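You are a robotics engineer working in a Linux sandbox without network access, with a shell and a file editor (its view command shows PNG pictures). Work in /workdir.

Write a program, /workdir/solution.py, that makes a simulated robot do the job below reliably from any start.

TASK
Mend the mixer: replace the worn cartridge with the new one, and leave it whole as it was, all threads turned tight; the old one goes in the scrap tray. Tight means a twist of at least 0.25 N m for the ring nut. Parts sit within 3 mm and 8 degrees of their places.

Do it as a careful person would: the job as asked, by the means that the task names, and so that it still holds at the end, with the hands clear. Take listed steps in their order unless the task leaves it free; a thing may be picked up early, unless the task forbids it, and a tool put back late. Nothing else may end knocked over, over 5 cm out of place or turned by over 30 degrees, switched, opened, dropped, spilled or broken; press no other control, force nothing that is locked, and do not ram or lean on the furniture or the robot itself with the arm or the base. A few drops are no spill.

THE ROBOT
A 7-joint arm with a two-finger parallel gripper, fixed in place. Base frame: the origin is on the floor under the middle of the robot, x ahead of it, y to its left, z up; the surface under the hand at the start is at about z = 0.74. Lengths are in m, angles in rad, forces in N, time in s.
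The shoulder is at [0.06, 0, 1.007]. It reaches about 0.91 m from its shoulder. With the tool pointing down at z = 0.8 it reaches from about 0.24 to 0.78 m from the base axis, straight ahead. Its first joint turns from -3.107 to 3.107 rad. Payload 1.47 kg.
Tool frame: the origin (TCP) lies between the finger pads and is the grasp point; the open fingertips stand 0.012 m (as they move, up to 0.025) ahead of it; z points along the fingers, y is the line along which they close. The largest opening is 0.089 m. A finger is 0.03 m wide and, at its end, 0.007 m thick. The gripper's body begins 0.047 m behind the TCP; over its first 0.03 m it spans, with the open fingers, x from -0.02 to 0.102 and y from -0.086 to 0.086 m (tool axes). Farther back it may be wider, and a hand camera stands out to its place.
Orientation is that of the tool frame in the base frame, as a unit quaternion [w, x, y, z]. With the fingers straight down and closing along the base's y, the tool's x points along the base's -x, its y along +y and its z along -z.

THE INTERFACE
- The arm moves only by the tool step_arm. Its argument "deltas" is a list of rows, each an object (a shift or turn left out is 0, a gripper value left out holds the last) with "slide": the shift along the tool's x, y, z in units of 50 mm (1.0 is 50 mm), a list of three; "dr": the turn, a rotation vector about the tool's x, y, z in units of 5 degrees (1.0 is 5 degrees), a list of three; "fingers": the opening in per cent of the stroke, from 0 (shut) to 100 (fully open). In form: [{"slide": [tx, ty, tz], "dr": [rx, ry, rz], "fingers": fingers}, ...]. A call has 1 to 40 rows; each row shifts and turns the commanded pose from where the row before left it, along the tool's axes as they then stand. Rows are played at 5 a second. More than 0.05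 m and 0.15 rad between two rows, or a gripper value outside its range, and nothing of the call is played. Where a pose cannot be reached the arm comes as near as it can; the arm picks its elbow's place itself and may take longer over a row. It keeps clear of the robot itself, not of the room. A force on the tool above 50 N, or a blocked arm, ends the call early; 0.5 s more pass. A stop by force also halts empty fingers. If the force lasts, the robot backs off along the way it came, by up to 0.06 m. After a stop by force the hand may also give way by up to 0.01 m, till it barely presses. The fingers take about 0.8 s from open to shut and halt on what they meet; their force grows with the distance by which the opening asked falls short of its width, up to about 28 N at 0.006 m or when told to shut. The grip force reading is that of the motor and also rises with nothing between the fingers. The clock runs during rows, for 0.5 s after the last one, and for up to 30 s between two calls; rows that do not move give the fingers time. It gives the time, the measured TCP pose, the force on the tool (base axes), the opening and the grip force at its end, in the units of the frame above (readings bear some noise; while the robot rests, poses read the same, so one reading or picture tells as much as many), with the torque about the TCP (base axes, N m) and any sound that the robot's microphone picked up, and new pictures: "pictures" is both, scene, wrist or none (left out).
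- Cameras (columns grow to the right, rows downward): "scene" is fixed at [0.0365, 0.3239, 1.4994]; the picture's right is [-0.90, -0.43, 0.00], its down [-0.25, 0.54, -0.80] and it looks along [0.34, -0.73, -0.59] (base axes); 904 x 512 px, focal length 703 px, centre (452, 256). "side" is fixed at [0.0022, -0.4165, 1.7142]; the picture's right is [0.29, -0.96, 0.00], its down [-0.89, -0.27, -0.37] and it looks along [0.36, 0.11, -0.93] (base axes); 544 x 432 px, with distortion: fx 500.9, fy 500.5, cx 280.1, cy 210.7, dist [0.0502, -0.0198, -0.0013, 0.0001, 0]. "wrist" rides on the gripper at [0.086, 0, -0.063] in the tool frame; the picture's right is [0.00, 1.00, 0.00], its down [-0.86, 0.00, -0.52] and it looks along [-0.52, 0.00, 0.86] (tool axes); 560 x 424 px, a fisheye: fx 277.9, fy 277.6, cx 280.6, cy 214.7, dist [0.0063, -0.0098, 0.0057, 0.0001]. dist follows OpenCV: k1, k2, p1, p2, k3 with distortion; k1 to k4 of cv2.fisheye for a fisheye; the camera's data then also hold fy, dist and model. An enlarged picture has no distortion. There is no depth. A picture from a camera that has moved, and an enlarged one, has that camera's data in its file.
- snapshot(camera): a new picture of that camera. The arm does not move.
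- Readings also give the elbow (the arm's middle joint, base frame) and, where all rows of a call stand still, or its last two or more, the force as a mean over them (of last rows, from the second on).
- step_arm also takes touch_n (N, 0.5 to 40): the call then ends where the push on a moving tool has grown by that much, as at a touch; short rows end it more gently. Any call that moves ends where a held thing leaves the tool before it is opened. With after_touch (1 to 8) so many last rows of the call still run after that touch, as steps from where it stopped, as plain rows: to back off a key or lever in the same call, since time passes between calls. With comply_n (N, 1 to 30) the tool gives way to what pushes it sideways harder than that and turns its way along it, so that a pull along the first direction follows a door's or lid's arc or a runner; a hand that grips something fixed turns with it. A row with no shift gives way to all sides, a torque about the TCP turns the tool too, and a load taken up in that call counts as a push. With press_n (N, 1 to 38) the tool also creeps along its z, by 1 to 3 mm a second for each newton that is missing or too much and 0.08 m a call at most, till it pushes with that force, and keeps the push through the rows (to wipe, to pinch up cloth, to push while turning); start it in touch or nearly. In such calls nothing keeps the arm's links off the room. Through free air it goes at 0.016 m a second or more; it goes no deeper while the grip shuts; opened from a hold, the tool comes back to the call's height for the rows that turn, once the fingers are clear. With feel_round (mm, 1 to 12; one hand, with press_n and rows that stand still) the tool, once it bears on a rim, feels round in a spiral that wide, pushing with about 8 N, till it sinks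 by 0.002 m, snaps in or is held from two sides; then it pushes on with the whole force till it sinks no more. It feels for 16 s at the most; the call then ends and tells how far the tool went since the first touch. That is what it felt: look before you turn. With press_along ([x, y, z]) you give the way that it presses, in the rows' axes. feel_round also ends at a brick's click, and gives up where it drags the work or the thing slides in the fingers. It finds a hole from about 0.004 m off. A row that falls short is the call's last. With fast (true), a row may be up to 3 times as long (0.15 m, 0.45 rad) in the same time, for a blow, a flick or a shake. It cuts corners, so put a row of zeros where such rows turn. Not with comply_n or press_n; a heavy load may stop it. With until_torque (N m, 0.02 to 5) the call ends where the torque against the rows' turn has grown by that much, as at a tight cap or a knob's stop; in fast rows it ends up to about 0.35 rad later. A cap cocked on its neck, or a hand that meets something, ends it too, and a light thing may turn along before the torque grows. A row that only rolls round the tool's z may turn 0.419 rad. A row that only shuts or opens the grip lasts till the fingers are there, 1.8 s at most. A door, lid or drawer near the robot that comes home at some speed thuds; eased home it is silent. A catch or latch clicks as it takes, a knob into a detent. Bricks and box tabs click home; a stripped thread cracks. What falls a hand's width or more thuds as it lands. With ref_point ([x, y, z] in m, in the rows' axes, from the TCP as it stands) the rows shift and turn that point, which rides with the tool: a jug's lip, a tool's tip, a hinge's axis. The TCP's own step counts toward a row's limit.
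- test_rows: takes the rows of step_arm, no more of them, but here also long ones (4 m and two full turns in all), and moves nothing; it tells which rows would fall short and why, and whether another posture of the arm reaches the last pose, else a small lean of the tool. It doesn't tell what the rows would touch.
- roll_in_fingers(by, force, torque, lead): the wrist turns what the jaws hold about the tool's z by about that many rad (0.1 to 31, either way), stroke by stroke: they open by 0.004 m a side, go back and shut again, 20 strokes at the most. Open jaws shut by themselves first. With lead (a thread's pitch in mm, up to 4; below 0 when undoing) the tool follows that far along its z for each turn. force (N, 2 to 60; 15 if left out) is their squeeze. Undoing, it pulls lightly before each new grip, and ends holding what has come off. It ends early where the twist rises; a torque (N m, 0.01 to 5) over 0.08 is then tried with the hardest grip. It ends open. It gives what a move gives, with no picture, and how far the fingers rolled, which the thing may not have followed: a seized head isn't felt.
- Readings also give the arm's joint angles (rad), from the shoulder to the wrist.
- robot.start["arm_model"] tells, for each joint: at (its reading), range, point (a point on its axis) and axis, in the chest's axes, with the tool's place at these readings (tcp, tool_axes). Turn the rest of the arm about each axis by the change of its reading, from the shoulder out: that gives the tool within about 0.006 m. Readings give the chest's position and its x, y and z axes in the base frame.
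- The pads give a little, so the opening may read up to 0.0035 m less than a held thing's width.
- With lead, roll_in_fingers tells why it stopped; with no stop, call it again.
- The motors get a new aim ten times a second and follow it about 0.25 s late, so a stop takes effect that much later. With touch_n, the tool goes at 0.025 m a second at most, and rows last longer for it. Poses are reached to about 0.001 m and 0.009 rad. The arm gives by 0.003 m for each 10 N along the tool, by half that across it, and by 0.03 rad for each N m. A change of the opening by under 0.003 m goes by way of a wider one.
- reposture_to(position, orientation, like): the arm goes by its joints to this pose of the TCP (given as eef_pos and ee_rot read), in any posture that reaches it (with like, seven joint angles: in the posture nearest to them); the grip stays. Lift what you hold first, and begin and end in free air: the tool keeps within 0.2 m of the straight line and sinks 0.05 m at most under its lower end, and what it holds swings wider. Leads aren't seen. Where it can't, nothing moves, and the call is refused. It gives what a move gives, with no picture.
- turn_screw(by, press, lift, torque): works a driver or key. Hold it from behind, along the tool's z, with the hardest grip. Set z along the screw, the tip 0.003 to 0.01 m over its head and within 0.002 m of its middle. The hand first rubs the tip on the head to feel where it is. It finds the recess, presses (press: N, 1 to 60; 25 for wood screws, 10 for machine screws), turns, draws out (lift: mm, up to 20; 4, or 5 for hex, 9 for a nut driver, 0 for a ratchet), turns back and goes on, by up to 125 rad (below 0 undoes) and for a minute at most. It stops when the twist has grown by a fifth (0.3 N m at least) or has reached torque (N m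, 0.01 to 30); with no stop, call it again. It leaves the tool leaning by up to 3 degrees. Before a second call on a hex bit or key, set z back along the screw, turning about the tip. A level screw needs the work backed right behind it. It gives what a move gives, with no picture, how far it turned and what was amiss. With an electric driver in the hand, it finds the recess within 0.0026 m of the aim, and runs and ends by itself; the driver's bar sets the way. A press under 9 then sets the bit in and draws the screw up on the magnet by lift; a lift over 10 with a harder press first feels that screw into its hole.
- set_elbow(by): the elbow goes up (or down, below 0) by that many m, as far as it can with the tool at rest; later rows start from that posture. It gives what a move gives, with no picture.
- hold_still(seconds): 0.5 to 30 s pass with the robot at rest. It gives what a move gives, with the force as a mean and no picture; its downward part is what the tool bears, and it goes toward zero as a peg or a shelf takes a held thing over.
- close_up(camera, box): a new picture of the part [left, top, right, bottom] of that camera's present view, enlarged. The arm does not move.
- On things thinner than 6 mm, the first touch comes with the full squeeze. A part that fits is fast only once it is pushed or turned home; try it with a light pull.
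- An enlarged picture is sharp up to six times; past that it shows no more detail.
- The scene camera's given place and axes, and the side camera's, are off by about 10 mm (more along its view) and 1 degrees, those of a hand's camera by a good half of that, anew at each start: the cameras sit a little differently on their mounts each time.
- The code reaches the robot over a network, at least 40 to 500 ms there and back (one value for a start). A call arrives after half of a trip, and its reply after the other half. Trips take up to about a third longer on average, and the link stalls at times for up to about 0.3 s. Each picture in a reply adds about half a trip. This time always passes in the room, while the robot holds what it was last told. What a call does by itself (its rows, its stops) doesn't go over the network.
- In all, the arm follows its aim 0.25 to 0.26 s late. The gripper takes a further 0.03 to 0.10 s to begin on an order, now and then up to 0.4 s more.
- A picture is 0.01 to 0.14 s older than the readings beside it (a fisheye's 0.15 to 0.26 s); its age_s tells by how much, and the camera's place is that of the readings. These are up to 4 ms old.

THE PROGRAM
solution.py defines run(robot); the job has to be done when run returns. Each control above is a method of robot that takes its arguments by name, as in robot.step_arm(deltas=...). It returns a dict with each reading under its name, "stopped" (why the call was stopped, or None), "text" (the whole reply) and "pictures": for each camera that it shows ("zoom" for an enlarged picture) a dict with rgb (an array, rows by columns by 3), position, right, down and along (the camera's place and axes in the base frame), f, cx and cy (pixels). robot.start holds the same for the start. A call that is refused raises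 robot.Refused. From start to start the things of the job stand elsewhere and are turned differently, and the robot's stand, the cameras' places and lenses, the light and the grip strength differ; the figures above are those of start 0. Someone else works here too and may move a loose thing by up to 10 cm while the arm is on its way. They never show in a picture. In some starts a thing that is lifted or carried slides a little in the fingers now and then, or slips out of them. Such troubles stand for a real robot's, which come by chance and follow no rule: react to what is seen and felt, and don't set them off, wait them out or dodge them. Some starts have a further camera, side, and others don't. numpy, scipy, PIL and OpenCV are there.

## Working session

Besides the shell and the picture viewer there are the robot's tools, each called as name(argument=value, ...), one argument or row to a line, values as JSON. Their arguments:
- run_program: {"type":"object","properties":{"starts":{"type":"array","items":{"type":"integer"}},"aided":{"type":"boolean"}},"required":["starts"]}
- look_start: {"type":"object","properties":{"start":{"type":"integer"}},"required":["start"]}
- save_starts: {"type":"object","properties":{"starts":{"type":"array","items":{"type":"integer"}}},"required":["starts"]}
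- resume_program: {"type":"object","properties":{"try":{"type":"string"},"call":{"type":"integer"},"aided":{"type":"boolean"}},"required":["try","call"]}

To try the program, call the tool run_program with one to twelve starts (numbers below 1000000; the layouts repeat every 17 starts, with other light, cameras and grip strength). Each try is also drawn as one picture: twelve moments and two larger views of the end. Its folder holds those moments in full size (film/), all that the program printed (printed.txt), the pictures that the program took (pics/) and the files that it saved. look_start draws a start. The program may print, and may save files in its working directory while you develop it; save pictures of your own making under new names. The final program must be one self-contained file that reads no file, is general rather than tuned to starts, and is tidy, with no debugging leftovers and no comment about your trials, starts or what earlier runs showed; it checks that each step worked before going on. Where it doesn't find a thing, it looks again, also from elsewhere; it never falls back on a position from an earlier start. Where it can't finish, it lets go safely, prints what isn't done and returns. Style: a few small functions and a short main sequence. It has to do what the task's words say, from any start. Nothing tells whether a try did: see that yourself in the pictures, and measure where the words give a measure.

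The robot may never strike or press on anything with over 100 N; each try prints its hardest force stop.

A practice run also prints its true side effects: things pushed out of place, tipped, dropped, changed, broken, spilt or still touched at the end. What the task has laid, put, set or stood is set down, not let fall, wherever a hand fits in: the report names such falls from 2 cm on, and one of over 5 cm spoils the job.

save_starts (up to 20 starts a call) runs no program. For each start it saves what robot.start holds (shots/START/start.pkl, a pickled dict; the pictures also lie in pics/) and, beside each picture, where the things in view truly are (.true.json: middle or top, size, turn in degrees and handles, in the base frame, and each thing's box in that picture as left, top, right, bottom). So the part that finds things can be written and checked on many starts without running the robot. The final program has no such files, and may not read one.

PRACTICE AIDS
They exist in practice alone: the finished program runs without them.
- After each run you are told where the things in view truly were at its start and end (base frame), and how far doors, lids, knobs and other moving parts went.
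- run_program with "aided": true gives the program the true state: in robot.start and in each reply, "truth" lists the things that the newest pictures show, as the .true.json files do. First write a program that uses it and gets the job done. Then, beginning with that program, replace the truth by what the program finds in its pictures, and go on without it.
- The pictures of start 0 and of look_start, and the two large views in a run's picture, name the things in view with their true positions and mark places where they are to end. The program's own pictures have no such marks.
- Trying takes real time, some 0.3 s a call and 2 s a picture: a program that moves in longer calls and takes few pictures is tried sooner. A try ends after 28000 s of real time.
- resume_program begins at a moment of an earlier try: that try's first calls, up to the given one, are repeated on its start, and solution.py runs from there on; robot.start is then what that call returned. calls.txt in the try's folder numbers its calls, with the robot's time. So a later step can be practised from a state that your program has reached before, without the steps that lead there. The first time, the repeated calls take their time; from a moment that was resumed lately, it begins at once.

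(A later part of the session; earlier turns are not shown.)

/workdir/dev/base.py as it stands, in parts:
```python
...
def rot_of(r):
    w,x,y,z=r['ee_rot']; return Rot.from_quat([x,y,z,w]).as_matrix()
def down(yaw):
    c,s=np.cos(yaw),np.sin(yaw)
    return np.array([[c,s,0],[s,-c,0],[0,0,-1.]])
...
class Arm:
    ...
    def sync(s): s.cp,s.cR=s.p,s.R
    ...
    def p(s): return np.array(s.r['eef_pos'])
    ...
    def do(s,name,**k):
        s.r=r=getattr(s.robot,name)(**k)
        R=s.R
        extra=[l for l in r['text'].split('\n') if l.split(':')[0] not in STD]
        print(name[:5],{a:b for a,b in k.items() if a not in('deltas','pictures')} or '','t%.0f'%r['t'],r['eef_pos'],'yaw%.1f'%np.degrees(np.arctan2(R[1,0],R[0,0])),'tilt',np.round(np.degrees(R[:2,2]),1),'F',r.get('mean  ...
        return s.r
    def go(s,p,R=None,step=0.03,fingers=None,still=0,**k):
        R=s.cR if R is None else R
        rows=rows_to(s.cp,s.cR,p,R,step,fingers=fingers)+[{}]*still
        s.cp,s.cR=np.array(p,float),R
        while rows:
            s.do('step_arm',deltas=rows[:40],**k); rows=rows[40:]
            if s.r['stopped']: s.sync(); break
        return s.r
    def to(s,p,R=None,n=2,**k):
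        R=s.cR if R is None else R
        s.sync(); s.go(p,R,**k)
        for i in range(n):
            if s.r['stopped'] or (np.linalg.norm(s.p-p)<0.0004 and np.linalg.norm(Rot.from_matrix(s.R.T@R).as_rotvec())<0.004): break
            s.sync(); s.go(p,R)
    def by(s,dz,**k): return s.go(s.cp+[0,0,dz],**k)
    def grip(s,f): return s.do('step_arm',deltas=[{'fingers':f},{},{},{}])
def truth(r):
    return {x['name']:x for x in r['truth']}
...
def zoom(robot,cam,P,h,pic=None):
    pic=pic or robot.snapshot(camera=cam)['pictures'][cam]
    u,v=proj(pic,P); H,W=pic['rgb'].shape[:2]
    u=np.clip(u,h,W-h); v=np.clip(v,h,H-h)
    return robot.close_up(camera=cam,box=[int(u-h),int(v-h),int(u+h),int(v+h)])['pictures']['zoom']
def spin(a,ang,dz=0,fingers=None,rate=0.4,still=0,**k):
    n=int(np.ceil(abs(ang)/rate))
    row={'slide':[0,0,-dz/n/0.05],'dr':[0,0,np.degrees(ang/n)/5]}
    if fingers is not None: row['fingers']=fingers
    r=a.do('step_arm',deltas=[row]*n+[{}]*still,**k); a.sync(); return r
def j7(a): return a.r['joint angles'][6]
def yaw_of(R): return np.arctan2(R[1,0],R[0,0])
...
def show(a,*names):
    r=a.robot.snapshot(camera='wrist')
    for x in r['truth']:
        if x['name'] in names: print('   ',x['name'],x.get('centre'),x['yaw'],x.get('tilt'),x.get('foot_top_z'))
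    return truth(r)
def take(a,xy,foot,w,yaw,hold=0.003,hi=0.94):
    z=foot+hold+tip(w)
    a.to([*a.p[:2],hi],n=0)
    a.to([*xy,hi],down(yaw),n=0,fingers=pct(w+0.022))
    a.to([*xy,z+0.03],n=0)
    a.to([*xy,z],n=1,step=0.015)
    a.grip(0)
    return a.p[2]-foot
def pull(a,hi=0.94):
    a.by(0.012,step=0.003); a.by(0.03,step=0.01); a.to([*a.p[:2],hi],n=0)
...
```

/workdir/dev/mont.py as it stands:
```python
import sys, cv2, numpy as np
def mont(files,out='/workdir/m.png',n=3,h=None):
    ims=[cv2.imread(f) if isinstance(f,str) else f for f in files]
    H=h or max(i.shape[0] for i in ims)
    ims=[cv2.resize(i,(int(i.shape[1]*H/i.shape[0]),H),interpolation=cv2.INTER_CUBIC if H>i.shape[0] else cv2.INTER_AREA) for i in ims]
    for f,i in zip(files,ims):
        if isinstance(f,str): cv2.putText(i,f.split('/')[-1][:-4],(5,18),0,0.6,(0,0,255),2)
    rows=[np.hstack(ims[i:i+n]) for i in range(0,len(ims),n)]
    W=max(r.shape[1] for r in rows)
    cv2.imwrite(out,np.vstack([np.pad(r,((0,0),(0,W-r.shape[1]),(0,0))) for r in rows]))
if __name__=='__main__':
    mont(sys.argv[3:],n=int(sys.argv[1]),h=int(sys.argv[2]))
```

View /workdir/m.png

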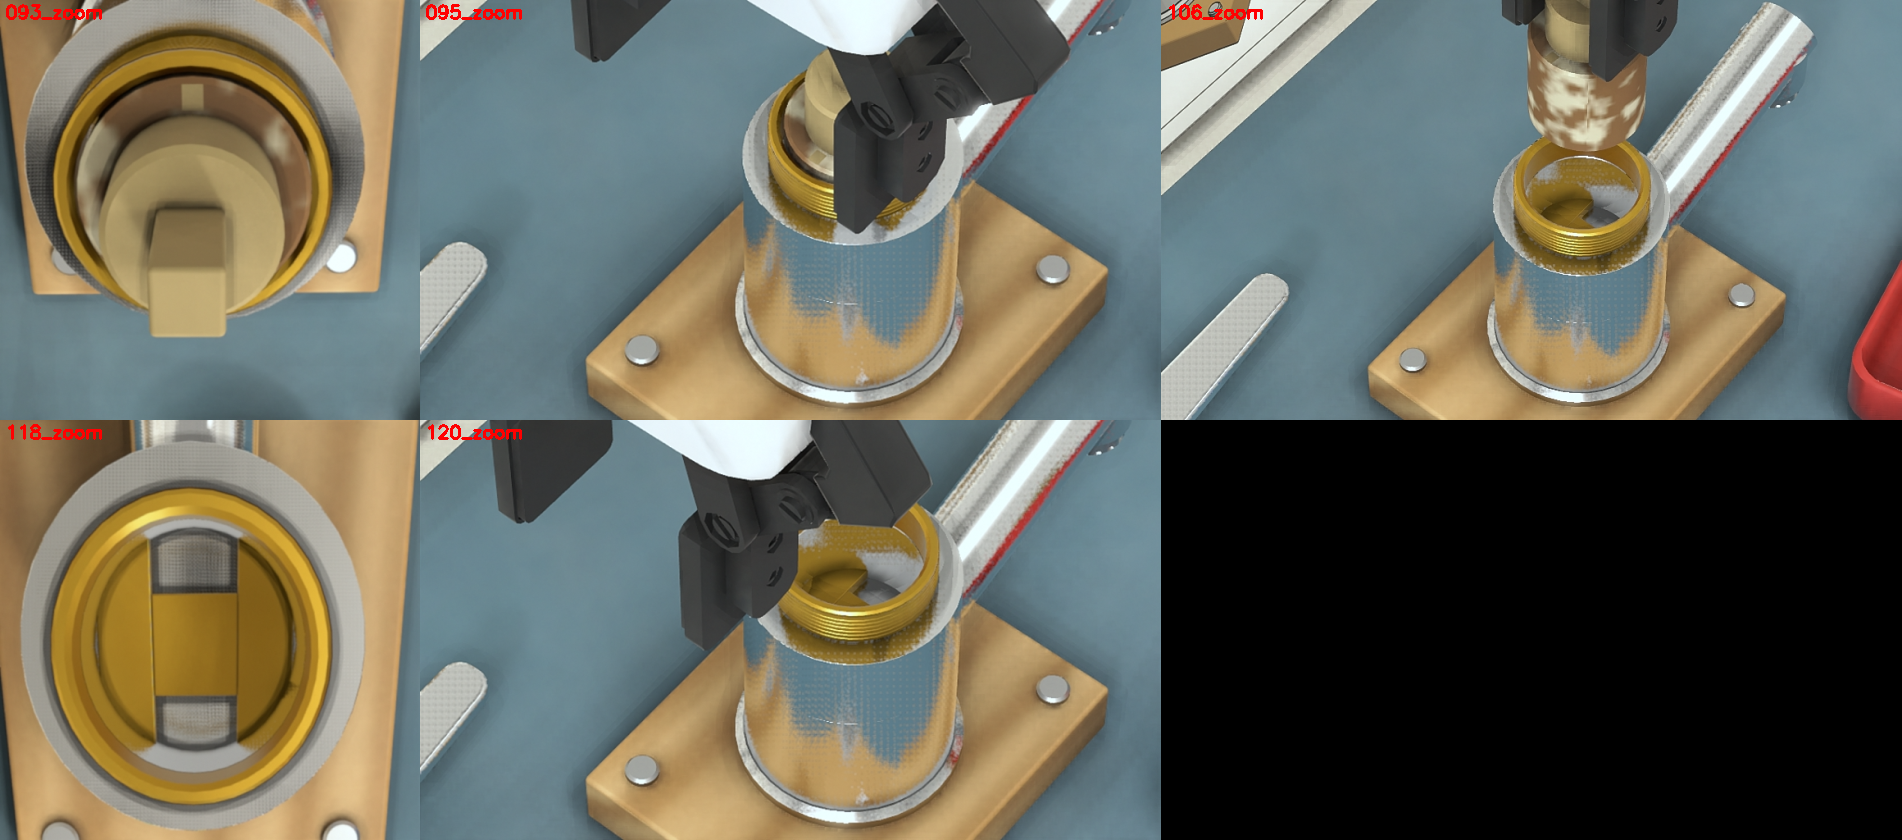

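```bash
cd /workdir; cat dev/base.py > solution.py; cat >> solution.py <<'E'
def run(robot):
    a=Arm(robot)
    M=np.array([0.435,-0.265]); Y=-np.pi/2
    off=take(a,[0.302,-0.25],0.74,0.010,np.radians(-115),0.059); pull(a,0.945)
    show(a,'new cartridge')
    zoom(robot,'wrist',a.p+[0,0,-0.04],90)
    a.to([*M,0.945],down(Y),n=0)
    a.to([*M,0.841+off+0.005],n=2); show(a,'new cartridge')
    a.go([*a.cp[:2],0.803+off-0.004],step=0.002,touch_n=6); show(a,'new cartridge')
    a.do('step_arm',deltas=[{}]*10,press_n=8); show(a,'new cartridge')
    a.grip(40); a.sync(); a.by(0.06,step=0.02); show(a,'new cartridge')
    off=take(a,[0.347,-0.151],0.74,0.048,Y); pull(a)
    zoom(robot,'wrist',a.p+[0,0,-0.02],90)
    a.to([*M,0.94],n=0); spin(a,-2.8-j7(a))
    a.to([*M,0.878+off+0.005],down(yaw_of(a.R)),n=2); show(a,'ring nut')
    a.go([*a.cp[:2],0.829+off],step=0.002,touch_n=5); show(a,'ring nut')
    for i in range(6):
        r=spin(a,5.6,rate=0.2,press_n=4,until_torque=0.4); show(a,'ring nut')
        if r['stopped']: break
        z=a.p[2]
        a.grip(75); spin(a,-2.8-j7(a)); a.to([*M,z],down(yaw_of(a.R)),n=1); a.grip(0)
    a.do('hold_still',seconds=0.5)
    zoom(robot,'scene',[*M,0.85],40)
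E
```

```text
(no output)
```

resume_program(
  try="009_start2",
  call=94,
  aided=true,
)

```text
start 2: the program ran to its end; ended at 263 s after 68 calls; force stops 0; side effects: mx nut is still touched; picture: runs/010_start2/film.png
truly, at the start (base frame, m): new cartridge middle [0.302, -0.25, 0.777], turned 65.0 degrees; dome cover middle [0.435, -0.265, 0.843], turned -90.0 degrees; mixer handle middle [0.435, -0.301, 0.878], turned -90.0 degrees; scrap top [0.323, -0.363, 0.744], turned 12.0 degrees; scrap tray middle [0.323, -0.363, 0.754], turned 12.0 degrees; carrier handle middle [0.265, -0.027, 0.828], turned -90.0 degrees; tap leaflet middle [0.697, -0.307, 0.873], turned -90.0 degrees
truly, at the end (base frame, m): new cartridge middle [0.305, -0.25, 0.777], turned 65.0 degrees; ring nut middle [0.435, -0.265, 0.837], turned 111.0 degrees; dome cover middle [0.42, -0.129, 0.754], turned -96.0 degrees; mixer handle middle [0.516, -0.156, 0.758], turned -89.0 degrees; worn cartridge middle [0.323, -0.364, 0.781], turned -97.0 degrees; scrap top [0.323, -0.363, 0.744], turned 12.0 degrees; scrap tray middle [0.323, -0.363, 0.754], turned 12.0 degrees; tap leaflet middle [0.697, -0.307, 0.873], turned -90.0 degrees; yellow hood middle [0.435, -0.005, 0.763], turned -90.0 degrees; pink hood middle [0.355, -0.005, 0.763], turned -90.0 degrees; green hood middle [0.52, -0.005, 0.763], turned -90.0 degrees; carrier handle middle [0.265, -0.027, 0.828], turned -90.0 degrees; vent insert middle [0.265, 0.043, 0.749], turned -90.0 degrees; green collar middle [0.36, 0.11, 0.749], turned -90.0 degrees; vent insert middle [0.265, 0.109, 0.749], turned -90.0 degrees
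 0.2, -0.2] T [0.0, -0.03, -0.02] o 0.0675 0.0 j7 -2.752 
step_  t224 [0.4355, -0.2647, 0.8575] yaw121.5 tilt [-0.4 -0.2] F [0.2, 0.0, 0.0] T [0.04, 0.0, 0.0] o 0.0675 0.0 j7 -2.742 
step_  t225 [0.435, -0.2661, 0.8591] yaw121.4 tilt [-0.   0.2] F [-0.2, -0.8, 0.7] T [-0.03, -0.02, 0.02] o 0.0675 0.0 j7 -2.756 
step_  t227 [0.4355, -0.2657, 0.8593] yaw121.6 tilt [0.1 0.2] F [1.38, 0.53, -0.01] T [0.0, 0.0, -0.04] o 0.0482 28.0 j7 -2.756 
step_ {'press_n': 4, 'until_torque': 0.4} t233 [0.4356, -0.2652, 0.8579] yaw160.7 tilt [0.6 0. ] F [0.0, 2.7, 5.5] T [0.01, 0.03, 0.04] o 0.0482 27.7 j7 2.791 
    ring nut [0.435, -0.265, 0.839] -169.0 0 [0.831, 0.848]
step_  t235 [0.4356, -0.2652, 0.8579] yaw160.7 tilt [0.5 0. ] F [0.1, 0.02, 0.11] T [-0.02, 0.0, 0.01] o 0.0667 0.1 j7 2.793 
step_  t239 [0.435, -0.2658, 0.856] yaw121.1 tilt [0.3 0.2] F [0.0, 0.1, -0.4] T [0.02, -0.02, -0.02] o 0.0667 0.0 j7 -2.751 
step_  t240 [0.4341, -0.2646, 0.8586] yaw121.0 tilt [-0.2 -0.1] F [0.2, 0.4, 0.3] T [-0.02, 0.02, 0.02] o 0.0667 0.0 j7 -2.737 
step_  t241 [0.4354, -0.2654, 0.8574] yaw121.0 tilt [0.2 0.1] F [0.2, -0.2, 0.3] T [0.0, 0.0, 0.02] o 0.0667 0.1 j7 -2.749 
step_  t243 [0.4353, -0.2654, 0.8574] yaw121.0 tilt [0.2 0.1] F [-0.45, 0.0, 0.2] T [0.01, 0.0, 0.01] o 0.0484 27.5 j7 -2.747 
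step_ {'press_n': 4, 'until_torque': 0.4} t249 [0.4354, -0.2649, 0.856] yaw160.3 tilt [ 0.1 -0. ] F [-0.2, 1.0, 2.3] T [0.03, -0.01, 0.01] o 0.0484 27.1 j7 2.8 
    ring nut [0.435, -0.265, 0.838] -129.0 0 [0.829, 0.846]
step_  t251 [0.4356, -0.2651, 0.855] yaw160.3 tilt [ 0.1 -0. ] F [-0.12, -0.02, 0.27] T [-0.03, 0.0, 0.01] o 0.0669 0.0 j7 2.8 
step_  t254 [0.4359, -0.2654, 0.8549] yaw121.3 tilt [0.1 0.1] F [0.3, 0.1, 0.1] T [0.01, 0.04, -0.02] o 0.0669 0.0 j7 -2.751 
step_  t255 [0.4351, -0.2647, 0.8558] yaw121.2 tilt [0.1 0.1] F [0.5, 0.0, -0.5] T [0.01, -0.01, -0.02] o 0.0669 0.0 j7 -2.749 
step_  t257 [0.4352, -0.2649, 0.8561] yaw121.2 tilt [0.2 0.1] F [0.55, 0.46, 0.09] T [0.02, 0.0, 0.0] o 0.0486 27.7 j7 -2.751 
step_ {'press_n': 4, 'until_torque': 0.4} t261 [0.4349, -0.2647, 0.8542] yaw-14.6 tilt [ 0.1 -0.1] F [-0.8, 0.6, 0.3] T [0.04, -0.04, -0.13] o 0.0475 25.9 j7 -0.394 ['stopped in row 13: the torque grew by the amount asked; the commanded pose is now the measured one']
    ring nut [0.435, -0.265, 0.837] 111.0 0 [0.829, 0.846]
hold_ {'seconds': 0.5} t262 [0.4349, -0.2647, 0.8542] yaw-14.6 tilt [ 0.1 -0.1] F [-2.23, 0.51, -0.13] T [0.05, 0.02, -0.17] o 0.0475 25.8 j7 -0.394
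```

```bash
cd /workdir/runs/010_start2; grep -E "^ |heard|touch|hold|press" printed.txt | cut -c1-290 | sed 's/step_ //; s/tilt//'; tail -1 calls.txt; cd pics; python3 /workdir/dev/mont.py 3 420 $(ls *zoom.png)
```

```text
    new cartridge [0.305, -0.25, 0.777] 65.0 0 [0.74, 0.815]
    new cartridge [0.305, -0.25, 0.777] 65.0 0 [0.74, 0.815]
{'touch_n': 6} t172 [0.4345, -0.2641, 0.8815] yaw-89.8  [-0.1 -0.2] F [0.1, -1.0, 0.5] T [-0.01, -0.01, 0.03] o 0.0 22.5 j7 0.96 
    new cartridge [0.305, -0.25, 0.777] 65.0 0 [0.74, 0.815]
{'press_n': 8} t175 [0.4351, -0.2641, 0.848] yaw-89.8  [-0.1 -0.2] F [0.34, 0.1, -0.08] T [0.0, 0.06, -0.02] o 0.0 22.4 j7 0.96 
    new cartridge [0.305, -0.25, 0.777] 65.0 0 [0.74, 0.815]
    new cartridge [0.305, -0.25, 0.777] 65.0 0 [0.74, 0.815]
    ring nut [0.435, -0.265, 0.892] 108.0 0 [0.883, 0.9]
{'touch_n': 5} t211 [0.4352, -0.2646, 0.8594] yaw124.8  [ 0.2 -0.1] F [0.7, 0.3, 1.3] T [-0.02, 0.02, 0.04] o 0.0477 26.0 j7 -2.805 ["stopped in row 28: the force on the tool changed by as much as was asked; the commanded pose now lies on the row's line, as far along as the tool 
    ring nut [0.435, -0.265, 0.842] 112.0 0 [0.833, 0.85]
{'press_n': 4, 'until_torque': 0.4} t218 [0.435, -0.2649, 0.8583] yaw163.4  [ 0.1 -0. ] F [-0.7, 0.6, 2.9] T [0.02, -0.01, 0.05] o 0.0477 25.6 j7 2.751 
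    ring nut [0.435, -0.265, 0.841] 151.0 0 [0.832, 0.849]
{'press_n': 4, 'until_torque': 0.4} t233 [0.4356, -0.2652, 0.8579] yaw160.7  [0.6 0. ] F [0.0, 2.7, 5.5] T [0.01, 0.03, 0.04] o 0.0482 27.7 j7 2.791 
    ring nut [0.435, -0.265, 0.839] -169.0 0 [0.831, 0.848]
{'press_n': 4, 'until_torque': 0.4} t249 [0.4354, -0.2649, 0.856] yaw160.3  [ 0.1 -0. ] F [-0.2, 1.0, 2.3] T [0.03, -0.01, 0.01] o 0.0484 27.1 j7 2.8 
    ring nut [0.435, -0.265, 0.838] -129.0 0 [0.829, 0.846]
{'press_n': 4, 'until_torque': 0.4} t261 [0.4349, -0.2647, 0.8542] yaw-14.6  [ 0.1 -0.1] F [-0.8, 0.6, 0.3] T [0.04, -0.04, -0.13] o 0.0475 25.9 j7 -0.394 ['stopped in row 13: the torque grew by the amount asked; the commanded pose is now the measured one']
    ring nut [0.435, -0.265, 0.837] 111.0 0 [0.829, 0.846]
hold_ {'seconds': 0.5} t262 [0.4349, -0.2647, 0.8542] yaw-14.6  [ 0.1 -0.1] F [-2.23, 0.51, -0.13] T [0.05, 0.02, -0.17] o 0.0475 25.8 j7 -0.394 
162 262.9 s close_up
```

View /workdir/m.png

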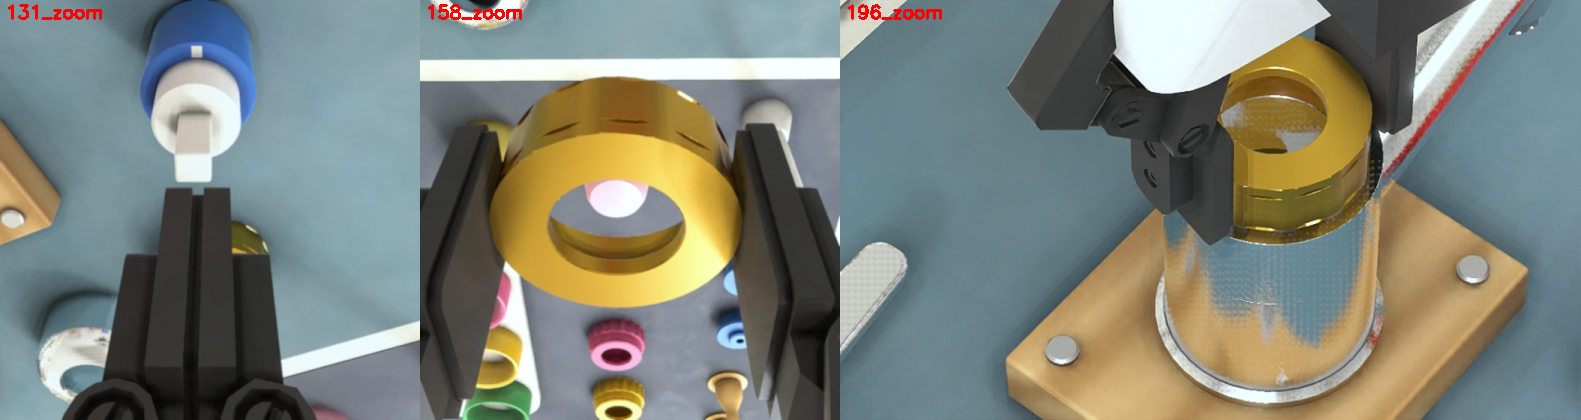

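```bash
cd /workdir/runs/010_start2; head -12 printed.txt | cut -c1-250 | sed 's/step_ //; s/tilt//'
```

```text
 t151 [0.4357, -0.1901, 0.9398] yaw-90.0  [0.2 0. ] F [0.3, -0.1, -0.3] T [-0.04, 0.02, 0.0] o 0.045 0.0 j7 1.087 
 t152 [0.3016, -0.2505, 0.9412] yaw-115.0  [-0.1  0.1] F [0.1, 0.1, -0.1] T [0.0, -0.01, 0.02] o 0.0317 0.1 j7 1.222 
 t154 [0.3019, -0.2476, 0.8543] yaw-114.9  [-0.3  0.1] F [-0.1, 0.0, -0.1] T [-0.03, -0.03, -0.01] o 0.0317 0.0 j7 1.227 
 t155 [0.3022, -0.2519, 0.8224] yaw-115.4  [-0.1 -0.3] F [-0.2, 0.0, -0.7] T [0.01, 0.01, 0.02] o 0.0317 0.0 j7 1.225 
 t156 [0.3022, -0.2506, 0.8238] yaw-114.7  [ 0.4 -0. ] F [0.7, 1.1, -0.5] T [0.01, 0.0, -0.02] o 0.0317 0.2 j7 1.204 
 t158 [0.3021, -0.2506, 0.8236] yaw-114.7  [0.4 0.1] F [0.03, -0.15, 0.03] T [0.01, -0.01, 0.01] o 0.0089 27.9 j7 1.204 
 t159 [0.3026, -0.2509, 0.8357] yaw-114.7  [ 0.4 -0. ] F [0.2, 0.5, 0.4] T [0.0, 0.0, -0.01] o 0.0089 28.1 j7 1.208 
 t161 [0.3025, -0.2505, 0.8654] yaw-114.7  [ 0.4 -0. ] F [-1.0, 0.2, -0.1] T [0.01, 0.02, 0.0] o 0.0 22.7 j7 1.211 
 t162 [0.3027, -0.2507, 0.8671] yaw-114.7  [ 0.5 -0.1] F [0.3, 0.2, -0.4] T [0.05, 0.01, -0.02] o 0.0 22.6 j7 1.213 ['stopped in row 2: the held thing left the tool; the commanded pose is now the measured one']
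    new cartridge [0.305, -0.25, 0.777] 65.0 0 [0.74, 0.815]
 t164 [0.4343, -0.264, 0.9424] yaw-90.2  [-0.1  0.2] F [-0.5, 0.0, -0.3] T [0.0, 0.02, -0.04] o 0.0 22.7 j7 0.956 
 t165 [0.4349, -0.2666, 0.9308] yaw-90.2  [0.  0.2] F [0.4, 0.1, 0.4] T [-0.02, -0.05, -0.02] o 0.0 22.5 j7 0.953 
```

```bash
cd /workdir; cat >> dev/base.py <<'E'
def fetch(a,name,w,hold,Y,hi=0.945):
    for i in range(4):
        a.to([*a.p[:2],hi],n=0)
        t=truth(a.robot.snapshot(camera='side'))
        if name not in t: t=truth(a.robot.snapshot(camera='scene'))
        if name not in t: t=truth(a.robot.snapshot(camera='wrist'))
        t=t[name]; xy=np.array(t['centre'][:2]); yaw=np.radians(t['yaw'])
        if 'handle' in name: xy-=0.036*np.array([np.cos(yaw),np.sin(yaw)])
        elif 'cart' in name: yaw=Y+(yaw-Y+np.pi/2)%np.pi-np.pi/2
        else: yaw=Y
        off=take(a,xy,0.74,w,yaw,hold); pull(a,hi)
        if abs(a.r['opening']-w)<0.003: return off
        print('  LOST',name)
E
cat dev/base.py > solution.py; cat >> solution.py <<'E'
def run(robot):
    a=Arm(robot)
    M=np.array([0.435,-0.265]); Y=-np.pi/2
    off=fetch(a,'new cartridge',0.010,0.059,Y)
    show(a,'new cartridge')
    zoom(robot,'wrist',a.p+[0,0,-0.04],90)
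    a.to([*M,0.945],down(Y),n=0)
    a.to([*M,0.841+off+0.005],n=2); show(a,'new cartridge')
    a.go([*a.cp[:2],0.803+off-0.004],step=0.002,touch_n=6); show(a,'new cartridge')
    a.do('step_arm',deltas=[{}]*10,press_n=8); show(a,'new cartridge')
    a.grip(40); a.sync(); a.by(0.06,step=0.02); show(a,'new cartridge')
    off=fetch(a,'ring nut',0.048,0.003,Y)
    a.to([*M,0.94],n=0); spin(a,-2.8-j7(a))
    a.to([*M,0.878+off+0.005],down(yaw_of(a.R)),n=2); show(a,'ring nut')
    a.go([*a.cp[:2],0.829+off],step=0.002,touch_n=5); show(a,'ring nut')
    for i in range(6):
        r=spin(a,5.6,rate=0.2,press_n=4,until_torque=0.15); show(a,'ring nut')
        if r['stopped']: break
        z=a.p[2]
        a.grip(75); spin(a,-2.8-j7(a)); a.to([*M,z],down(yaw_of(a.R)),n=1); a.grip(0)
    for i in range(12):
        r=spin(a,0.04,still=4)
        if i%4==3: show(a,'ring nut')
        if abs(r['torque'][2])>0.6: break
    show(a,'ring nut')
    a.grip(75); a.sync(); a.by(0.06,step=0.02)
    off=fetch(a,'dome cover',0.055,0.003,Y)
    zoom(robot,'wrist',a.p+[0,0,-0.02],110)
    a.to([*M,0.94],down(Y),n=0)
    a.to([*M,0.878+off+0.005],n=2); show(a,'dome cover')
    a.go([*a.cp[:2],0.828+off-0.004],step=0.002,touch_n=6); show(a,'dome cover')
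    a.do('step_arm',deltas=[{}]*10,press_n=12); show(a,'dome cover')
    a.grip(90); a.sync(); a.by(0.06,step=0.02); show(a,'dome cover')
    off=fetch(a,'mixer handle',0.038,0.004,Y)
    a.to([*M,0.94],down(Y),n=0)
    a.to([*M,0.878+off+0.005],n=2); show(a,'mixer handle')
    a.go([*a.cp[:2],0.860+off-0.004],step=0.002,touch_n=6); show(a,'mixer handle')
    a.do('step_arm',deltas=[{}]*10,press_n=15); show(a,'mixer handle')
    a.grip(70); a.sync(); a.by(0.08,step=0.02); show(a,'mixer handle','dome cover')
E
```

```text
(no output)
```

resume_program(
  try="009_start2",
  call=94,
  aided=true,
)

```text
start 2: the program ran to its end; ended at 364 s after 145 calls; force stops 0; side effects: none; picture: runs/011_start2/film.png
truly, at the start (base frame, m): new cartridge middle [0.302, -0.25, 0.777], turned 65.0 degrees; dome cover middle [0.435, -0.265, 0.843], turned -90.0 degrees; mixer handle middle [0.435, -0.301, 0.878], turned -90.0 degrees; scrap top [0.323, -0.363, 0.744], turned 12.0 degrees; scrap tray middle [0.323, -0.363, 0.754], turned 12.0 degrees; carrier handle middle [0.265, -0.027, 0.828], turned -90.0 degrees; tap leaflet middle [0.697, -0.307, 0.873], turned -90.0 degrees
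truly, at the end (base frame, m): new cartridge middle [0.435, -0.265, 0.84], turned 90.0 degrees; dome cover middle [0.435, -0.265, 0.843], turned -100.0 degrees; mixer handle middle [0.435, -0.301, 0.878], turned -90.0 degrees; worn cartridge middle [0.323, -0.364, 0.781], turned -97.0 degrees; scrap top [0.323, -0.363, 0.744], turned 12.0 degrees; scrap tray middle [0.323, -0.363, 0.754], turned 12.0 degrees; tap leaflet middle [0.697, -0.307, 0.873], turned -90.0 degrees; carrier handle middle [0.265, -0.027, 0.828], turned -90.0 degrees; yellow hood middle [0.435, -0.005, 0.763], turned -90.0 degrees; pink hood middle [0.355, -0.005, 0.763], turned -90.0 degrees; green hood middle [0.52, -0.005, 0.763], turned -90.0 degrees; vent insert middle [0.265, 0.043, 0.749], turned -90.0 degrees; green collar middle [0.36, 0.11, 0.749], turned -90.0 degrees
[0.1, -0.4, -0.6] T [-0.04, 0.05, 0.01] o 0.0605 0.1 j7 1.3 
step_  t339 [0.5131, -0.12, 0.7993] yaw-88.5 tilt [-0.2  0.3] F [0.6, 1.0, -0.7] T [0.01, 0.02, 0.04] o 0.0605 0.0 j7 1.264 
step_  t340 [0.5174, -0.1203, 0.7681] yaw-89.1 tilt [ 0.  -0.2] F [-0.6, -0.1, -0.1] T [-0.07, -0.03, -0.02] o 0.0605 0.1 j7 1.272 
step_  t341 [0.5151, -0.1202, 0.7673] yaw-89.2 tilt [ 0.  -0.2] F [0.2, -0.3, -0.5] T [0.0, -0.01, 0.02] o 0.0605 0.1 j7 1.272 
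step_  t343 [0.5149, -0.1202, 0.7674] yaw-89.2 tilt [ 0.  -0.2] F [0.05, 0.25, 0.25] T [-0.04, 0.0, -0.01] o 0.0373 27.6 j7 1.272 
step_  t344 [0.5146, -0.1197, 0.7795] yaw-89.1 tilt [ 0.  -0.2] F [-0.7, 0.3, -0.1] T [0.06, -0.02, 0.02] o 0.0373 27.9 j7 1.274 
step_  t346 [0.5149, -0.1203, 0.8093] yaw-89.2 tilt [ 0.  -0.2] F [-0.4, 0.3, -0.1] T [-0.01, -0.02, 0.02] o 0.0373 27.5 j7 1.279 
step_  t347 [0.5149, -0.12, 0.9452] yaw-88.7 tilt [-0.2  0.3] F [-0.8, -0.4, -0.8] T [0.0, 0.0, 0.02] o 0.0373 27.6 j7 1.283 
step_  t349 [0.4343, -0.2643, 0.9408] yaw-90.0 tilt [-0.1 -0.2] F [0.2, -1.1, -0.5] T [0.04, 0.0, 0.02] o 0.0373 28.2 j7 0.962 
step_  t350 [0.4361, -0.2645, 0.9102] yaw-90.0 tilt [0.2 0.1] F [-0.6, -0.6, -0.5] T [0.02, 0.01, 0.0] o 0.0373 27.9 j7 0.946 
step_  t351 [0.435, -0.2647, 0.9095] yaw-90.0 tilt [0.2 0.1] F [0.2, -0.2, -0.3] T [0.01, 0.0, 0.01] o 0.0373 27.2 j7 0.942 
step_  t352 [0.4354, -0.2661, 0.911] yaw-90.0 tilt [-0.4  0.2] F [-0.4, 1.0, -1.2] T [0.0, -0.01, 0.01] o 0.0373 27.2 j7 0.946 
    mixer handle [0.435, -0.302, 0.901] -90.0 1 [0.883, 0.919]
step_ {'touch_n': 6} t356 [0.4351, -0.2653, 0.8876] yaw-89.8 tilt [-0.1  0.1] F [-0.9, 3.8, -1.4] T [-0.05, -0.09, -0.06] o 0.0373 27.6 j7 0.937 ['heard: snap', "stopped in row 14: the force on the tool changed by as much as was asked; the commanded pose now lies on the row's line, as far along as the tool got"]
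    mixer handle [0.435, -0.301, 0.878] -90.0 0 [0.86, 0.895]
step_ {'press_n': 15} t359 [0.4352, -0.2653, 0.8876] yaw-89.8 tilt [-0.1  0.1] F [-6.65, 8.22, 13.58] T [0.08, 0.14, -0.05] o 0.0373 27.6 j7 0.935 
    mixer handle [0.435, -0.301, 0.878] -90.0 0 [0.86, 0.895]
step_  t362 [0.4351, -0.2653, 0.8876] yaw-89.8 tilt [-0.1  0.1] F [-0.09, 0.1, 0.12] T [0.0, 0.01, 0.03] o 0.0623 0.0 j7 0.937 
step_  t363 [0.4367, -0.2659, 0.9607] yaw-89.8 tilt [-0.1 -0.1] F [1.0, 0.4, -1.1] T [0.03, 0.02, 0.03] o 0.0623 0.0 j7 0.958 
    dome cover [0.435, -0.265, 0.843] -100.0 0 [0.828, 0.857]
    mixer handle [0.435, -0.301, 0.878] -90.0 0 [0.86, 0.895]
```

```bash
cd /workdir/runs/011_start2; grep -A1 -E "^ |heard|touch|hold|press" printed.txt | cut -c1-200 | sed 's/step_ //; s/tilt//; s/stopped in row//; s/the force on.*//' | grep -v '^--' > /tmp/a; grep -E "^ {2,}|heard|touch|hold|press" /tmp/a; grep -A16 'torque grew' printed.txt | cut -c1-150; tail -1 calls.txt
```

```text
    new cartridge [0.302, -0.249, 0.899] 65.0 0 [0.861, 0.937]
    new cartridge [0.436, -0.266, 0.884] 90.0 0 [0.846, 0.921]
{'touch_n': 6} t174 [0.4358, -0.2649, 0.8862] yaw-89.8  [0.2 0.2] F [0.4, 0.8, 0.8] T [0.0, 0.0, 0.0] o 0.0088 27.9 j7 0.949 [" 24: 
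    new cartridge [0.436, -0.265, 0.841] 90.0 0 [0.803, 0.878]
{'press_n': 8} t177 [0.4359, -0.2654, 0.8862] yaw-89.8  [0.2 0.3] F [-2.05, 2.51, 6.93] T [0.18, 0.12, -0.04] o 0.0088 28.5 j7 0.946 
    new cartridge [0.436, -0.265, 0.84] 90.0 0 [0.803, 0.878]
    new cartridge [0.436, -0.265, 0.84] 90.0 0 [0.803, 0.878]
    ring nut [0.435, -0.265, 0.892] 108.0 1 [0.883, 0.901]
{'touch_n': 5} t209 [0.4353, -0.265, 0.8592] yaw124.8  [ 0.2 -0.4] F [-0.5, 0.3, -1.4] T [-0.01, 0.05, 0.04] o 0.0479 27.9 j7 -2.794 [" 28: 
    ring nut [0.435, -0.265, 0.842] 108.0 0 [0.833, 0.85]
{'press_n': 4, 'until_torque': 0.15} t216 [0.4353, -0.2648, 0.8576] yaw163.8  [ 0.3 -0.2] F [-1.9, 1.2, 5.2] T [0.04, 0.07, 0.08] o 0.0479 28.0 j7 2.754 
    ring nut [0.435, -0.265, 0.841] 148.0 0 [0.832, 0.849]
{'press_n': 4, 'until_torque': 0.15} t232 [0.4348, -0.2647, 0.8549] yaw161.5  [-0.2  0. ] F [-3.0, -1.3, 2.9] T [0.05, 0.04, 0.05] o 0.0485 27.3 j7 2.787 
    ring nut [0.435, -0.265, 0.839] -173.0 0 [0.831, 0.848]
{'press_n': 4, 'until_torque': 0.15} t248 [0.436, -0.265, 0.8531] yaw161.2  [-0.1  0.1] F [-0.6, 2.8, 4.8] T [-0.09, 0.17, 0.04] o 0.0485 27.4 j7 2.777 
    ring nut [0.435, -0.265, 0.838] -135.0 0 [0.829, 0.846]
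{'press_n': 4, 'until_torque': 0.15} t260 [0.4348, -0.2648, 0.8538] yaw-2.9  [ 0.2 -0.1] F [1.3, 0.4, 0.0] T [0.28, -0.18, -0.15] o 0.0473 27.1 j7 -0.599 [' 13: the torque grew
    ring nut [0.435, -0.265, 0.837] 98.0 0 [0.829, 0.846]
    ring nut [0.435, -0.265, 0.837] 91.0 0 [0.829, 0.846]
    ring nut [0.435, -0.265, 0.837] 87.0 0 [0.829, 0.846]
    ring nut [0.435, -0.265, 0.837] 87.0 0 [0.829, 0.846]
    ring nut [0.435, -0.265, 0.837] 87.0 0 [0.829, 0.846]
  LOST dome cover
    dome cover [0.434, -0.265, 0.897] -97.0 0 [0.882, 0.912]
{'touch_n': 6} t326 [0.435, -0.2651, 0.8524] yaw-90.2  [ 0.2 -0.1] F [1.3, 0.1, -0.4] T [-0.09, -0.07, -0.01] o 0.0538 26.9 j7 0.927 ['heard: snap', " 30: 
    dome cover [0.435, -0.265, 0.843] -100.0 0 [0.828, 0.857]
{'press_n': 12} t329 [0.435, -0.2651, 0.8524] yaw-90.3  [ 0.3 -0. ] F [-3.03, 4.5, 11.67] T [0.0, 0.02, -0.05] o 0.0538 26.4 j7 0.925 
    dome cover [0.435, -0.265, 0.843] -100.0 0 [0.828, 0.857]
    dome cover [0.435, -0.265, 0.843] -100.0 0 [0.828, 0.857]
    mixer handle [0.435, -0.302, 0.901] -90.0 1 [0.883, 0.919]
{'touch_n': 6} t356 [0.4351, -0.2653, 0.8876] yaw-89.8  [-0.1  0.1] F [-0.9, 3.8, -1.4] T [-0.05, -0.09, -0.06] o 0.0373 27.6 j7 0.937 ['heard: snap', " 14: 
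    mixer handle [0.435, -0.301, 0.878] -90.0 0 [0.86, 0.895]
{'press_n': 15} t359 [0.4352, -0.2653, 0.8876] yaw-89.8  [-0.1  0.1] F [-6.65, 8.22, 13.58] T [0.08, 0.14, -0.05] o 0.0373 27.6 j7 0.935 
    mixer handle [0.435, -0.301, 0.878] -90.0 0 [0.86, 0.895]
    dome cover [0.435, -0.265, 0.843] -100.0 0 [0.828, 0.857]
    mixer handle [0.435, -0.301, 0.878] -90.0 0 [0.86, 0.895]
step_ {'press_n': 4, 'until_torque': 0.15} t260 [0.4348, -0.2648, 0.8538] yaw-2.9 tilt [ 0.2 -0.1] F [1.3, 0.4, 0.0] T [0.28, -0.18, -0.15] o 0.0473 2
    ring nut [0.435, -0.265, 0.837] 98.0 0 [0.829, 0.846]
step_  t262 [0.4348, -0.2648, 0.8538] yaw-4.5 tilt [ 0.3 -0.1] F [0.48, -0.21, 0.39] T [0.21, -0.14, 0.21] o 0.0473 27.3 j7 -0.571 
step_  t264 [0.4348, -0.2648, 0.8538] yaw-6.7 tilt [ 0.2 -0.1] F [0.03, -0.09, 0.29] T [-0.21, 0.14, -0.14] o 0.0479 27.1 j7 -0.534 
step_  t266 [0.4349, -0.2648, 0.8538] yaw-9.1 tilt [ 0.2 -0.1] F [-0.01, -0.51, 0.16] T [0.31, -0.11, 0.43] o 0.0479 27.4 j7 -0.49 
step_  t267 [0.4349, -0.2648, 0.8538] yaw-10.8 tilt [ 0.1 -0.1] F [-0.06, -0.35, 0.19] T [0.32, -0.07, 0.5] o 0.0479 27.1 j7 -0.459 
    ring nut [0.435, -0.265, 0.837] 91.0 0 [0.829, 0.846]
step_  t269 [0.4348, -0.2648, 0.8537] yaw-12.9 tilt [ 0.1 -0.1] F [-0.16, -0.18, 0.11] T [-0.54, 0.24, 0.23] o 0.0479 27.4 j7 -0.422 
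step_  t271 [0.4352, -0.2648, 0.8537] yaw-15.5 tilt [-0.  -0.1] F [-1.43, 1.45, 0.68] T [0.28, -0.13, 0.49] o 0.0479 27.4 j7 -0.377 
step_  t272 [0.4355, -0.2649, 0.8535] yaw-17.5 tilt [ 0. -0.] F [0.32, 0.05, 0.26] T [-0.19, 0.07, 0.17] o 0.0482 28.0 j7 -0.342 
step_  t274 [0.4353, -0.2649, 0.8535] yaw-20.1 tilt [-0.1  0. ] F [-0.07, -0.5, 0.15] T [0.09, -0.04, 0.44] o 0.0482 28.0 j7 -0.297 
    ring nut [0.435, -0.265, 0.837] 87.0 0 [0.829, 0.846]
step_  t276 [0.4352, -0.2648, 0.8534] yaw-22.5 tilt [ 0.1 -0.1] F [-0.04, -0.08, 0.0] T [0.11, -0.05, 0.21] o 0.0485 27.7 j7 -0.255 
step_  t278 [0.4352, -0.2648, 0.8534] yaw-24.8 tilt [ 0.1 -0.1] F [-0.2, -0.38, -0.06] T [-0.04, 0.05, 0.31] o 0.0485 27.6 j7 -0.216 
step_  t279 [0.4351, -0.2647, 0.8533] yaw-27.2 tilt [ 0.1 -0.1] F [-0.08, -0.06, 0.21] T [-0.02, 0.05, -0.03] o 0.0485 28.1 j7 -0.175 
step_  t281 [0.435, -0.2647, 0.8533] yaw-29.5 tilt [-0.  -0.1] F [-0.17, 0.0, 0.0] T [0.25, -0.15, 0.16] o 0.0483 28.0 j7 -0.133 
    ring nut [0.435, -0.265, 0.837] 87.0 0 [0.829, 0.846]
239 363.5 s snapshot
```

```bash
cd /workdir; awk '$2>246 && $2<263' runs/011_start2/calls.txt; cat dev/base.py > solution.py; cat >> solution.py <<'E'
def sample(a,n=6):
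    T=[a.robot.step_arm(deltas=[{}])['torque'][2] for i in range(n)]
    print('    Tz',T,'mean %.2f'%np.mean(T))
def run(robot):
    a=Arm(robot)
    M=np.array([0.435,-0.265]); Y=-np.pi/2
    show(a,'ring nut')
    r=a.do('roll_in_fingers',by=6.28,lead=1.5,force=30,torque=0.4); print(r['text']); show(a,'ring nut')
    a.sync()
    for tq in (0.3,0.5,0.7,0.9):
        a.grip(0)
        spin(a,0.6,rate=0.02,until_torque=tq); show(a,'ring nut'); sample(a)
        a.grip(75); spin(a,-0.3)
E
```

```text
154 247.9 s step_arm
155 248.1 s snapshot
156 250.2 s step_arm
157 253.7 s step_arm
158 254.6 s step_arm
159 255.4 s step_arm
160 257.3 s step_arm
161 260.4 s step_arm
162 260.5 s snapshot
163 262.3 s step_arm
```

resume_program(
  try="011_start2",
  call=159,
  aided=true,
)

```text
start 2: the program ran to its end; ended at 331 s after 47 calls; force stops 0; side effects: none; picture: runs/012_start2/film.png
truly, at the start (base frame, m): new cartridge middle [0.302, -0.25, 0.777], turned 65.0 degrees; dome cover middle [0.435, -0.265, 0.843], turned -90.0 degrees; mixer handle middle [0.435, -0.301, 0.878], turned -90.0 degrees; scrap top [0.323, -0.363, 0.744], turned 12.0 degrees; scrap tray middle [0.323, -0.363, 0.754], turned 12.0 degrees; carrier handle middle [0.265, -0.027, 0.828], turned -90.0 degrees; tap leaflet middle [0.697, -0.307, 0.873], turned -90.0 degrees
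truly, at the end (base frame, m): new cartridge middle [0.435, -0.265, 0.84], turned 90.0 degrees; ring nut middle [0.435, -0.265, 0.837], turned 91.0 degrees; dome cover middle [0.419, -0.129, 0.754], turned -95.0 degrees; mixer handle middle [0.516, -0.156, 0.758], turned -89.0 degrees; worn cartridge middle [0.323, -0.364, 0.781], turned -97.0 degrees; scrap top [0.323, -0.363, 0.744], turned 12.0 degrees; scrap tray middle [0.323, -0.363, 0.754], turned 12.0 degrees; tap leaflet middle [0.697, -0.307, 0.873], turned -90.0 degrees; yellow hood middle [0.435, -0.005, 0.763], turned -90.0 degrees; pink hood middle [0.355, -0.005, 0.763], turned -90.0 degrees; green hood middle [0.52, -0.005, 0.763], turned -90.0 degrees; carrier handle middle [0.265, -0.027, 0.828], turned -90.0 degrees; vent insert middle [0.265, 0.043, 0.749], turned -90.0 degrees; green collar middle [0.36, 0.11, 0.749], turned -90.0 degrees; vent insert middle [0.265, 0.109, 0.749], turned -90.0 degrees
.0 0 [0.829, 0.846]
    Tz [-0.01, -0.23, -0.13, -0.07, -0.02, 0.17] mean -0.05
step_  t281 [0.4352, -0.2646, 0.853] yaw23.9 tilt [0.1 0. ] F [0.21, -0.05, -0.15] T [-0.01, -0.02, 0.0] o 0.0668 0.1 j7 -1.061 
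step_  t282 [0.4352, -0.2645, 0.8529] yaw41.2 tilt [ 0.1 -0.1] F [0.5, -0.2, 0.2] T [0.01, 0.0, -0.01] o 0.0668 0.0 j7 -1.361 
step_  t284 [0.4351, -0.2645, 0.8529] yaw41.0 tilt [0.1 0. ] F [0.04, 0.01, 0.31] T [-0.21, -0.24, -0.11] o 0.0479 27.6 j7 -1.36 
step_ {'until_torque': 0.5} t286 [0.4348, -0.2648, 0.8531] yaw35.2 tilt [0.2 0.1] F [0.3, -1.4, -0.4] T [-0.43, -0.18, -0.14] o 0.0476 26.2 j7 -1.26 ['stopped in row 7: the torque grew by the amount asked; the commanded pose is now the measured one']
    ring nut [0.435, -0.265, 0.837] 92.0 0 [0.829, 0.846]
    Tz [0.2, -0.15, -0.07, -0.09, -0.01, 0.04] mean -0.01
step_  t294 [0.4347, -0.2648, 0.8528] yaw35.4 tilt [0.1 0. ] F [-0.06, -0.25, 0.03] T [-0.01, -0.02, 0.04] o 0.0668 0.1 j7 -1.264 
step_  t294 [0.4358, -0.2657, 0.8531] yaw52.9 tilt [0.1 0.2] F [-0.4, 0.0, -0.5] T [-0.01, 0.02, 0.02] o 0.0668 0.1 j7 -1.567 
step_  t296 [0.4348, -0.2651, 0.8527] yaw53.0 tilt [-0.1  0.1] F [0.1, 0.12, 0.61] T [-0.25, -0.31, 0.1] o 0.0484 27.9 j7 -1.567 
step_ {'until_torque': 0.7} t302 [0.435, -0.2648, 0.8528] yaw34.1 tilt [-0.   0.1] F [-0.9, 0.3, -0.8] T [-0.3, -0.19, 0.04] o 0.0477 26.8 j7 -1.237 ['stopped in row 18: the torque grew by the amount asked; the commanded pose is now the measured one']
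    ring nut [0.435, -0.265, 0.837] 92.0 0 [0.829, 0.846]
    Tz [0.12, 0.2, 0.34, 0.26, 0.33, 0.15] mean 0.23
step_  t309 [0.435, -0.2649, 0.8525] yaw34.3 tilt [-0.   0.1] F [-0.17, 0.17, -0.27] T [-0.02, 0.0, 0.01] o 0.0673 0.0 j7 -1.243 
step_  t310 [0.435, -0.2648, 0.8525] yaw51.4 tilt [-0.   0.1] F [-0.5, -0.2, 0.8] T [-0.01, 0.01, -0.02] o 0.0673 0.3 j7 -1.536 
step_  t312 [0.4351, -0.2648, 0.8525] yaw51.4 tilt [0. 0.] F [-0.08, -0.01, 0.21] T [-0.29, -0.31, 0.08] o 0.0481 27.4 j7 -1.538 
step_ {'until_torque': 0.9} t322 [0.4351, -0.2648, 0.8528] yaw17.2 tilt [-0.1 -0. ] F [0.4, -1.4, -1.5] T [-0.16, 0.03, -0.04] o 0.0481 28.3 j7 -0.944 
    ring nut [0.435, -0.265, 0.837] 91.0 0 [0.829, 0.846]
    Tz [0.11, -0.06, -0.17, 0.03, 0.02, -0.34] mean -0.07
step_  t330 [0.4352, -0.2648, 0.8531] yaw16.6 tilt [-0.1  0.1] F [0.03, -0.15, -0.25] T [-0.03, 0.0, -0.01] o 0.0663 0.1 j7 -0.934 
step_  t330 [0.4353, -0.2647, 0.8536] yaw34.3 tilt [-0.1 -0. ] F [-0.6, -0.1, -0.7] T [0.02, 0.0, 0.0] o 0.0663 0.1 j7 -1.237
```

```bash
cd /workdir/runs/012_start2; head -24 printed.txt | cut -c1-330 | grep -v -E "^(chest|elbow|joint|ee_|eef)"
```

```text
    ring nut [0.435, -0.265, 0.838] -130.0 0 [0.829, 0.846]
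roll_ {'by': 6.28, 'lead': 1.5, 'force': 30, 'torque': 0.4} t271 [0.4351, -0.2644, 0.8532] yaw24.2 tilt [ 0.2 -0.1] F [-0.01, -0.08, 0.05] T [-0.02, 0.01, 0.0] o 0.0716 0.0 j7 -1.066 ['fingers rolled: 2.391', 'strokes: 3', 'stopped: the twist at the wrist rose to the torque asked for']
t: 270.9
force: [0.6, 0.0, -0.4]
mean force: [-0.01, -0.08, 0.05]
torque: [-0.02, 0.01, 0.0]
opening: 0.0716
finger_force: 0.0
fingers rolled: 2.391
strokes: 3
stopped: the twist at the wrist rose to the torque asked for
    ring nut [0.435, -0.265, 0.837] 92.0 0 [0.829, 0.846]
step_  t273 [0.4352, -0.2646, 0.8532] yaw24.1 tilt [ 0.2 -0.1] F [0.19, -0.11, 0.32] T [-0.11, -0.13, 0.12] o 0.0483 27.9 j7 -1.066 
step_ {'until_torque': 0.3} t274 [0.4353, -0.2645, 0.8532] yaw23.5 tilt [ 0.2 -0.1] F [-0.3, 0.6, 1.8] T [0.37, 0.12, -0.11] o 0.0483 27.5 j7 -1.056 ['stopped in row 3: the torque grew by the amount asked; the commanded pose is now the measured one']
    ring nut [0.435, -0.265, 0.837] 92.0 0 [0.829, 0.846]
    Tz [-0.01, -0.23, -0.13, -0.07, -0.02, 0.17] mean -0.05
step_  t281 [0.4352, -0.2646, 0.853] yaw23.9 tilt [0.1 0. ] F [0.21, -0.05, -0.15] T [-0.01, -0.02, 0.0] o 0.0668 0.1 j7 -1.061 
step_  t282 [0.4352, -0.2645, 0.8529] yaw41.2 tilt [ 0.1 -0.1] F [0.5, -0.2, 0.2] T [0.01, 0.0, -0.01] o 0.0668 0.0 j7 -1.361 
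```

```bash
cd /workdir; grep -n -B3 -A1 "o 0.04[78]" runs/009_start2/printed.txt | head -6 | cut -c1-150; awk '$2>46 && $2<62' runs/009_start2/calls.txt; cat dev/base.py > solution.py; cat >> solution.py <<'E'
def sweep(a,deg,n,per=4):
    for i in range(n):
        T=[];O=[]
        for k in range(per):
            r=a.robot.step_arm(deltas=[{'dr':[0,0,deg/5/per]}]); T.append(r['torque'][2])
            T.append(a.robot.step_arm(deltas=[{}])['torque'][2])
        t=truth(a.robot.snapshot(camera='wrist'))['ring nut']
        print('tool %.1f nut %.0f open %.4f mean %.2f'%(np.degrees(yaw_of(rot_of(r))),t['yaw'],r['opening'],np.mean(T)),T)
def run(robot):
    a=Arm(robot)
    spin(a,-1.5); a.grip(0)
    sweep(a,4,7)
    sweep(a,-4,11)
    sweep(a,4,14)
E
```

```text
36-step_  t53 [0.4333, -0.2661, 0.8539] yaw164.7 tilt [-0.2 -0.3] F [0.5, -0.4, 0.1] T [0.02, -0.01, 0.0] o 0.0667 0.1 j7 2.784 
37-step_  t54 [0.4358, -0.2655, 0.8556] yaw164.7 tilt [ 0.2 -0. ] F [-0.2, 0.0, -0.7] T [-0.01, -0.03, 0.0] o 0.0667 0.0 j7 2.775 
38-step_  t55 [0.4343, -0.2641, 0.8544] yaw164.8 tilt [ 0.2 -0. ] F [1.3, -0.1, -0.2] T [0.02, 0.01, -0.03] o 0.0667 0.0 j7 2.777 
39:step_  t57 [0.4347, -0.2645, 0.8552] yaw164.9 tilt [-0.4 -0.1] F [0.0, 0.07, 0.08] T [-0.07, 0.06, 0.09] o 0.0479 27.7 j7 2.782 
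40:step_  t62 [0.435, -0.2644, 0.8569] yaw125.7 tilt [ 0.  -0.2] F [0.5, -1.16, -1.88] T [0.11, 0.01, -0.04] o 0.0474 27.3 j7 -2.777 
41-step_  t64 [0.4347, -0.2638, 0.8574] yaw125.7 tilt [ 0.  -0.2] F [-0.09, 0.23, -0.48] T [0.02, -0.02, 0.0] o 0.0672 0.0 j7 -2.777 
31 47.0 s step_arm
32 47.2 s snapshot
33 48.8 s step_arm
34 50.5 s step_arm
35 51.7 s step_arm
36 53.4 s step_arm
37 54.3 s step_arm
38 55.3 s step_arm
39 57.1 s step_arm
```

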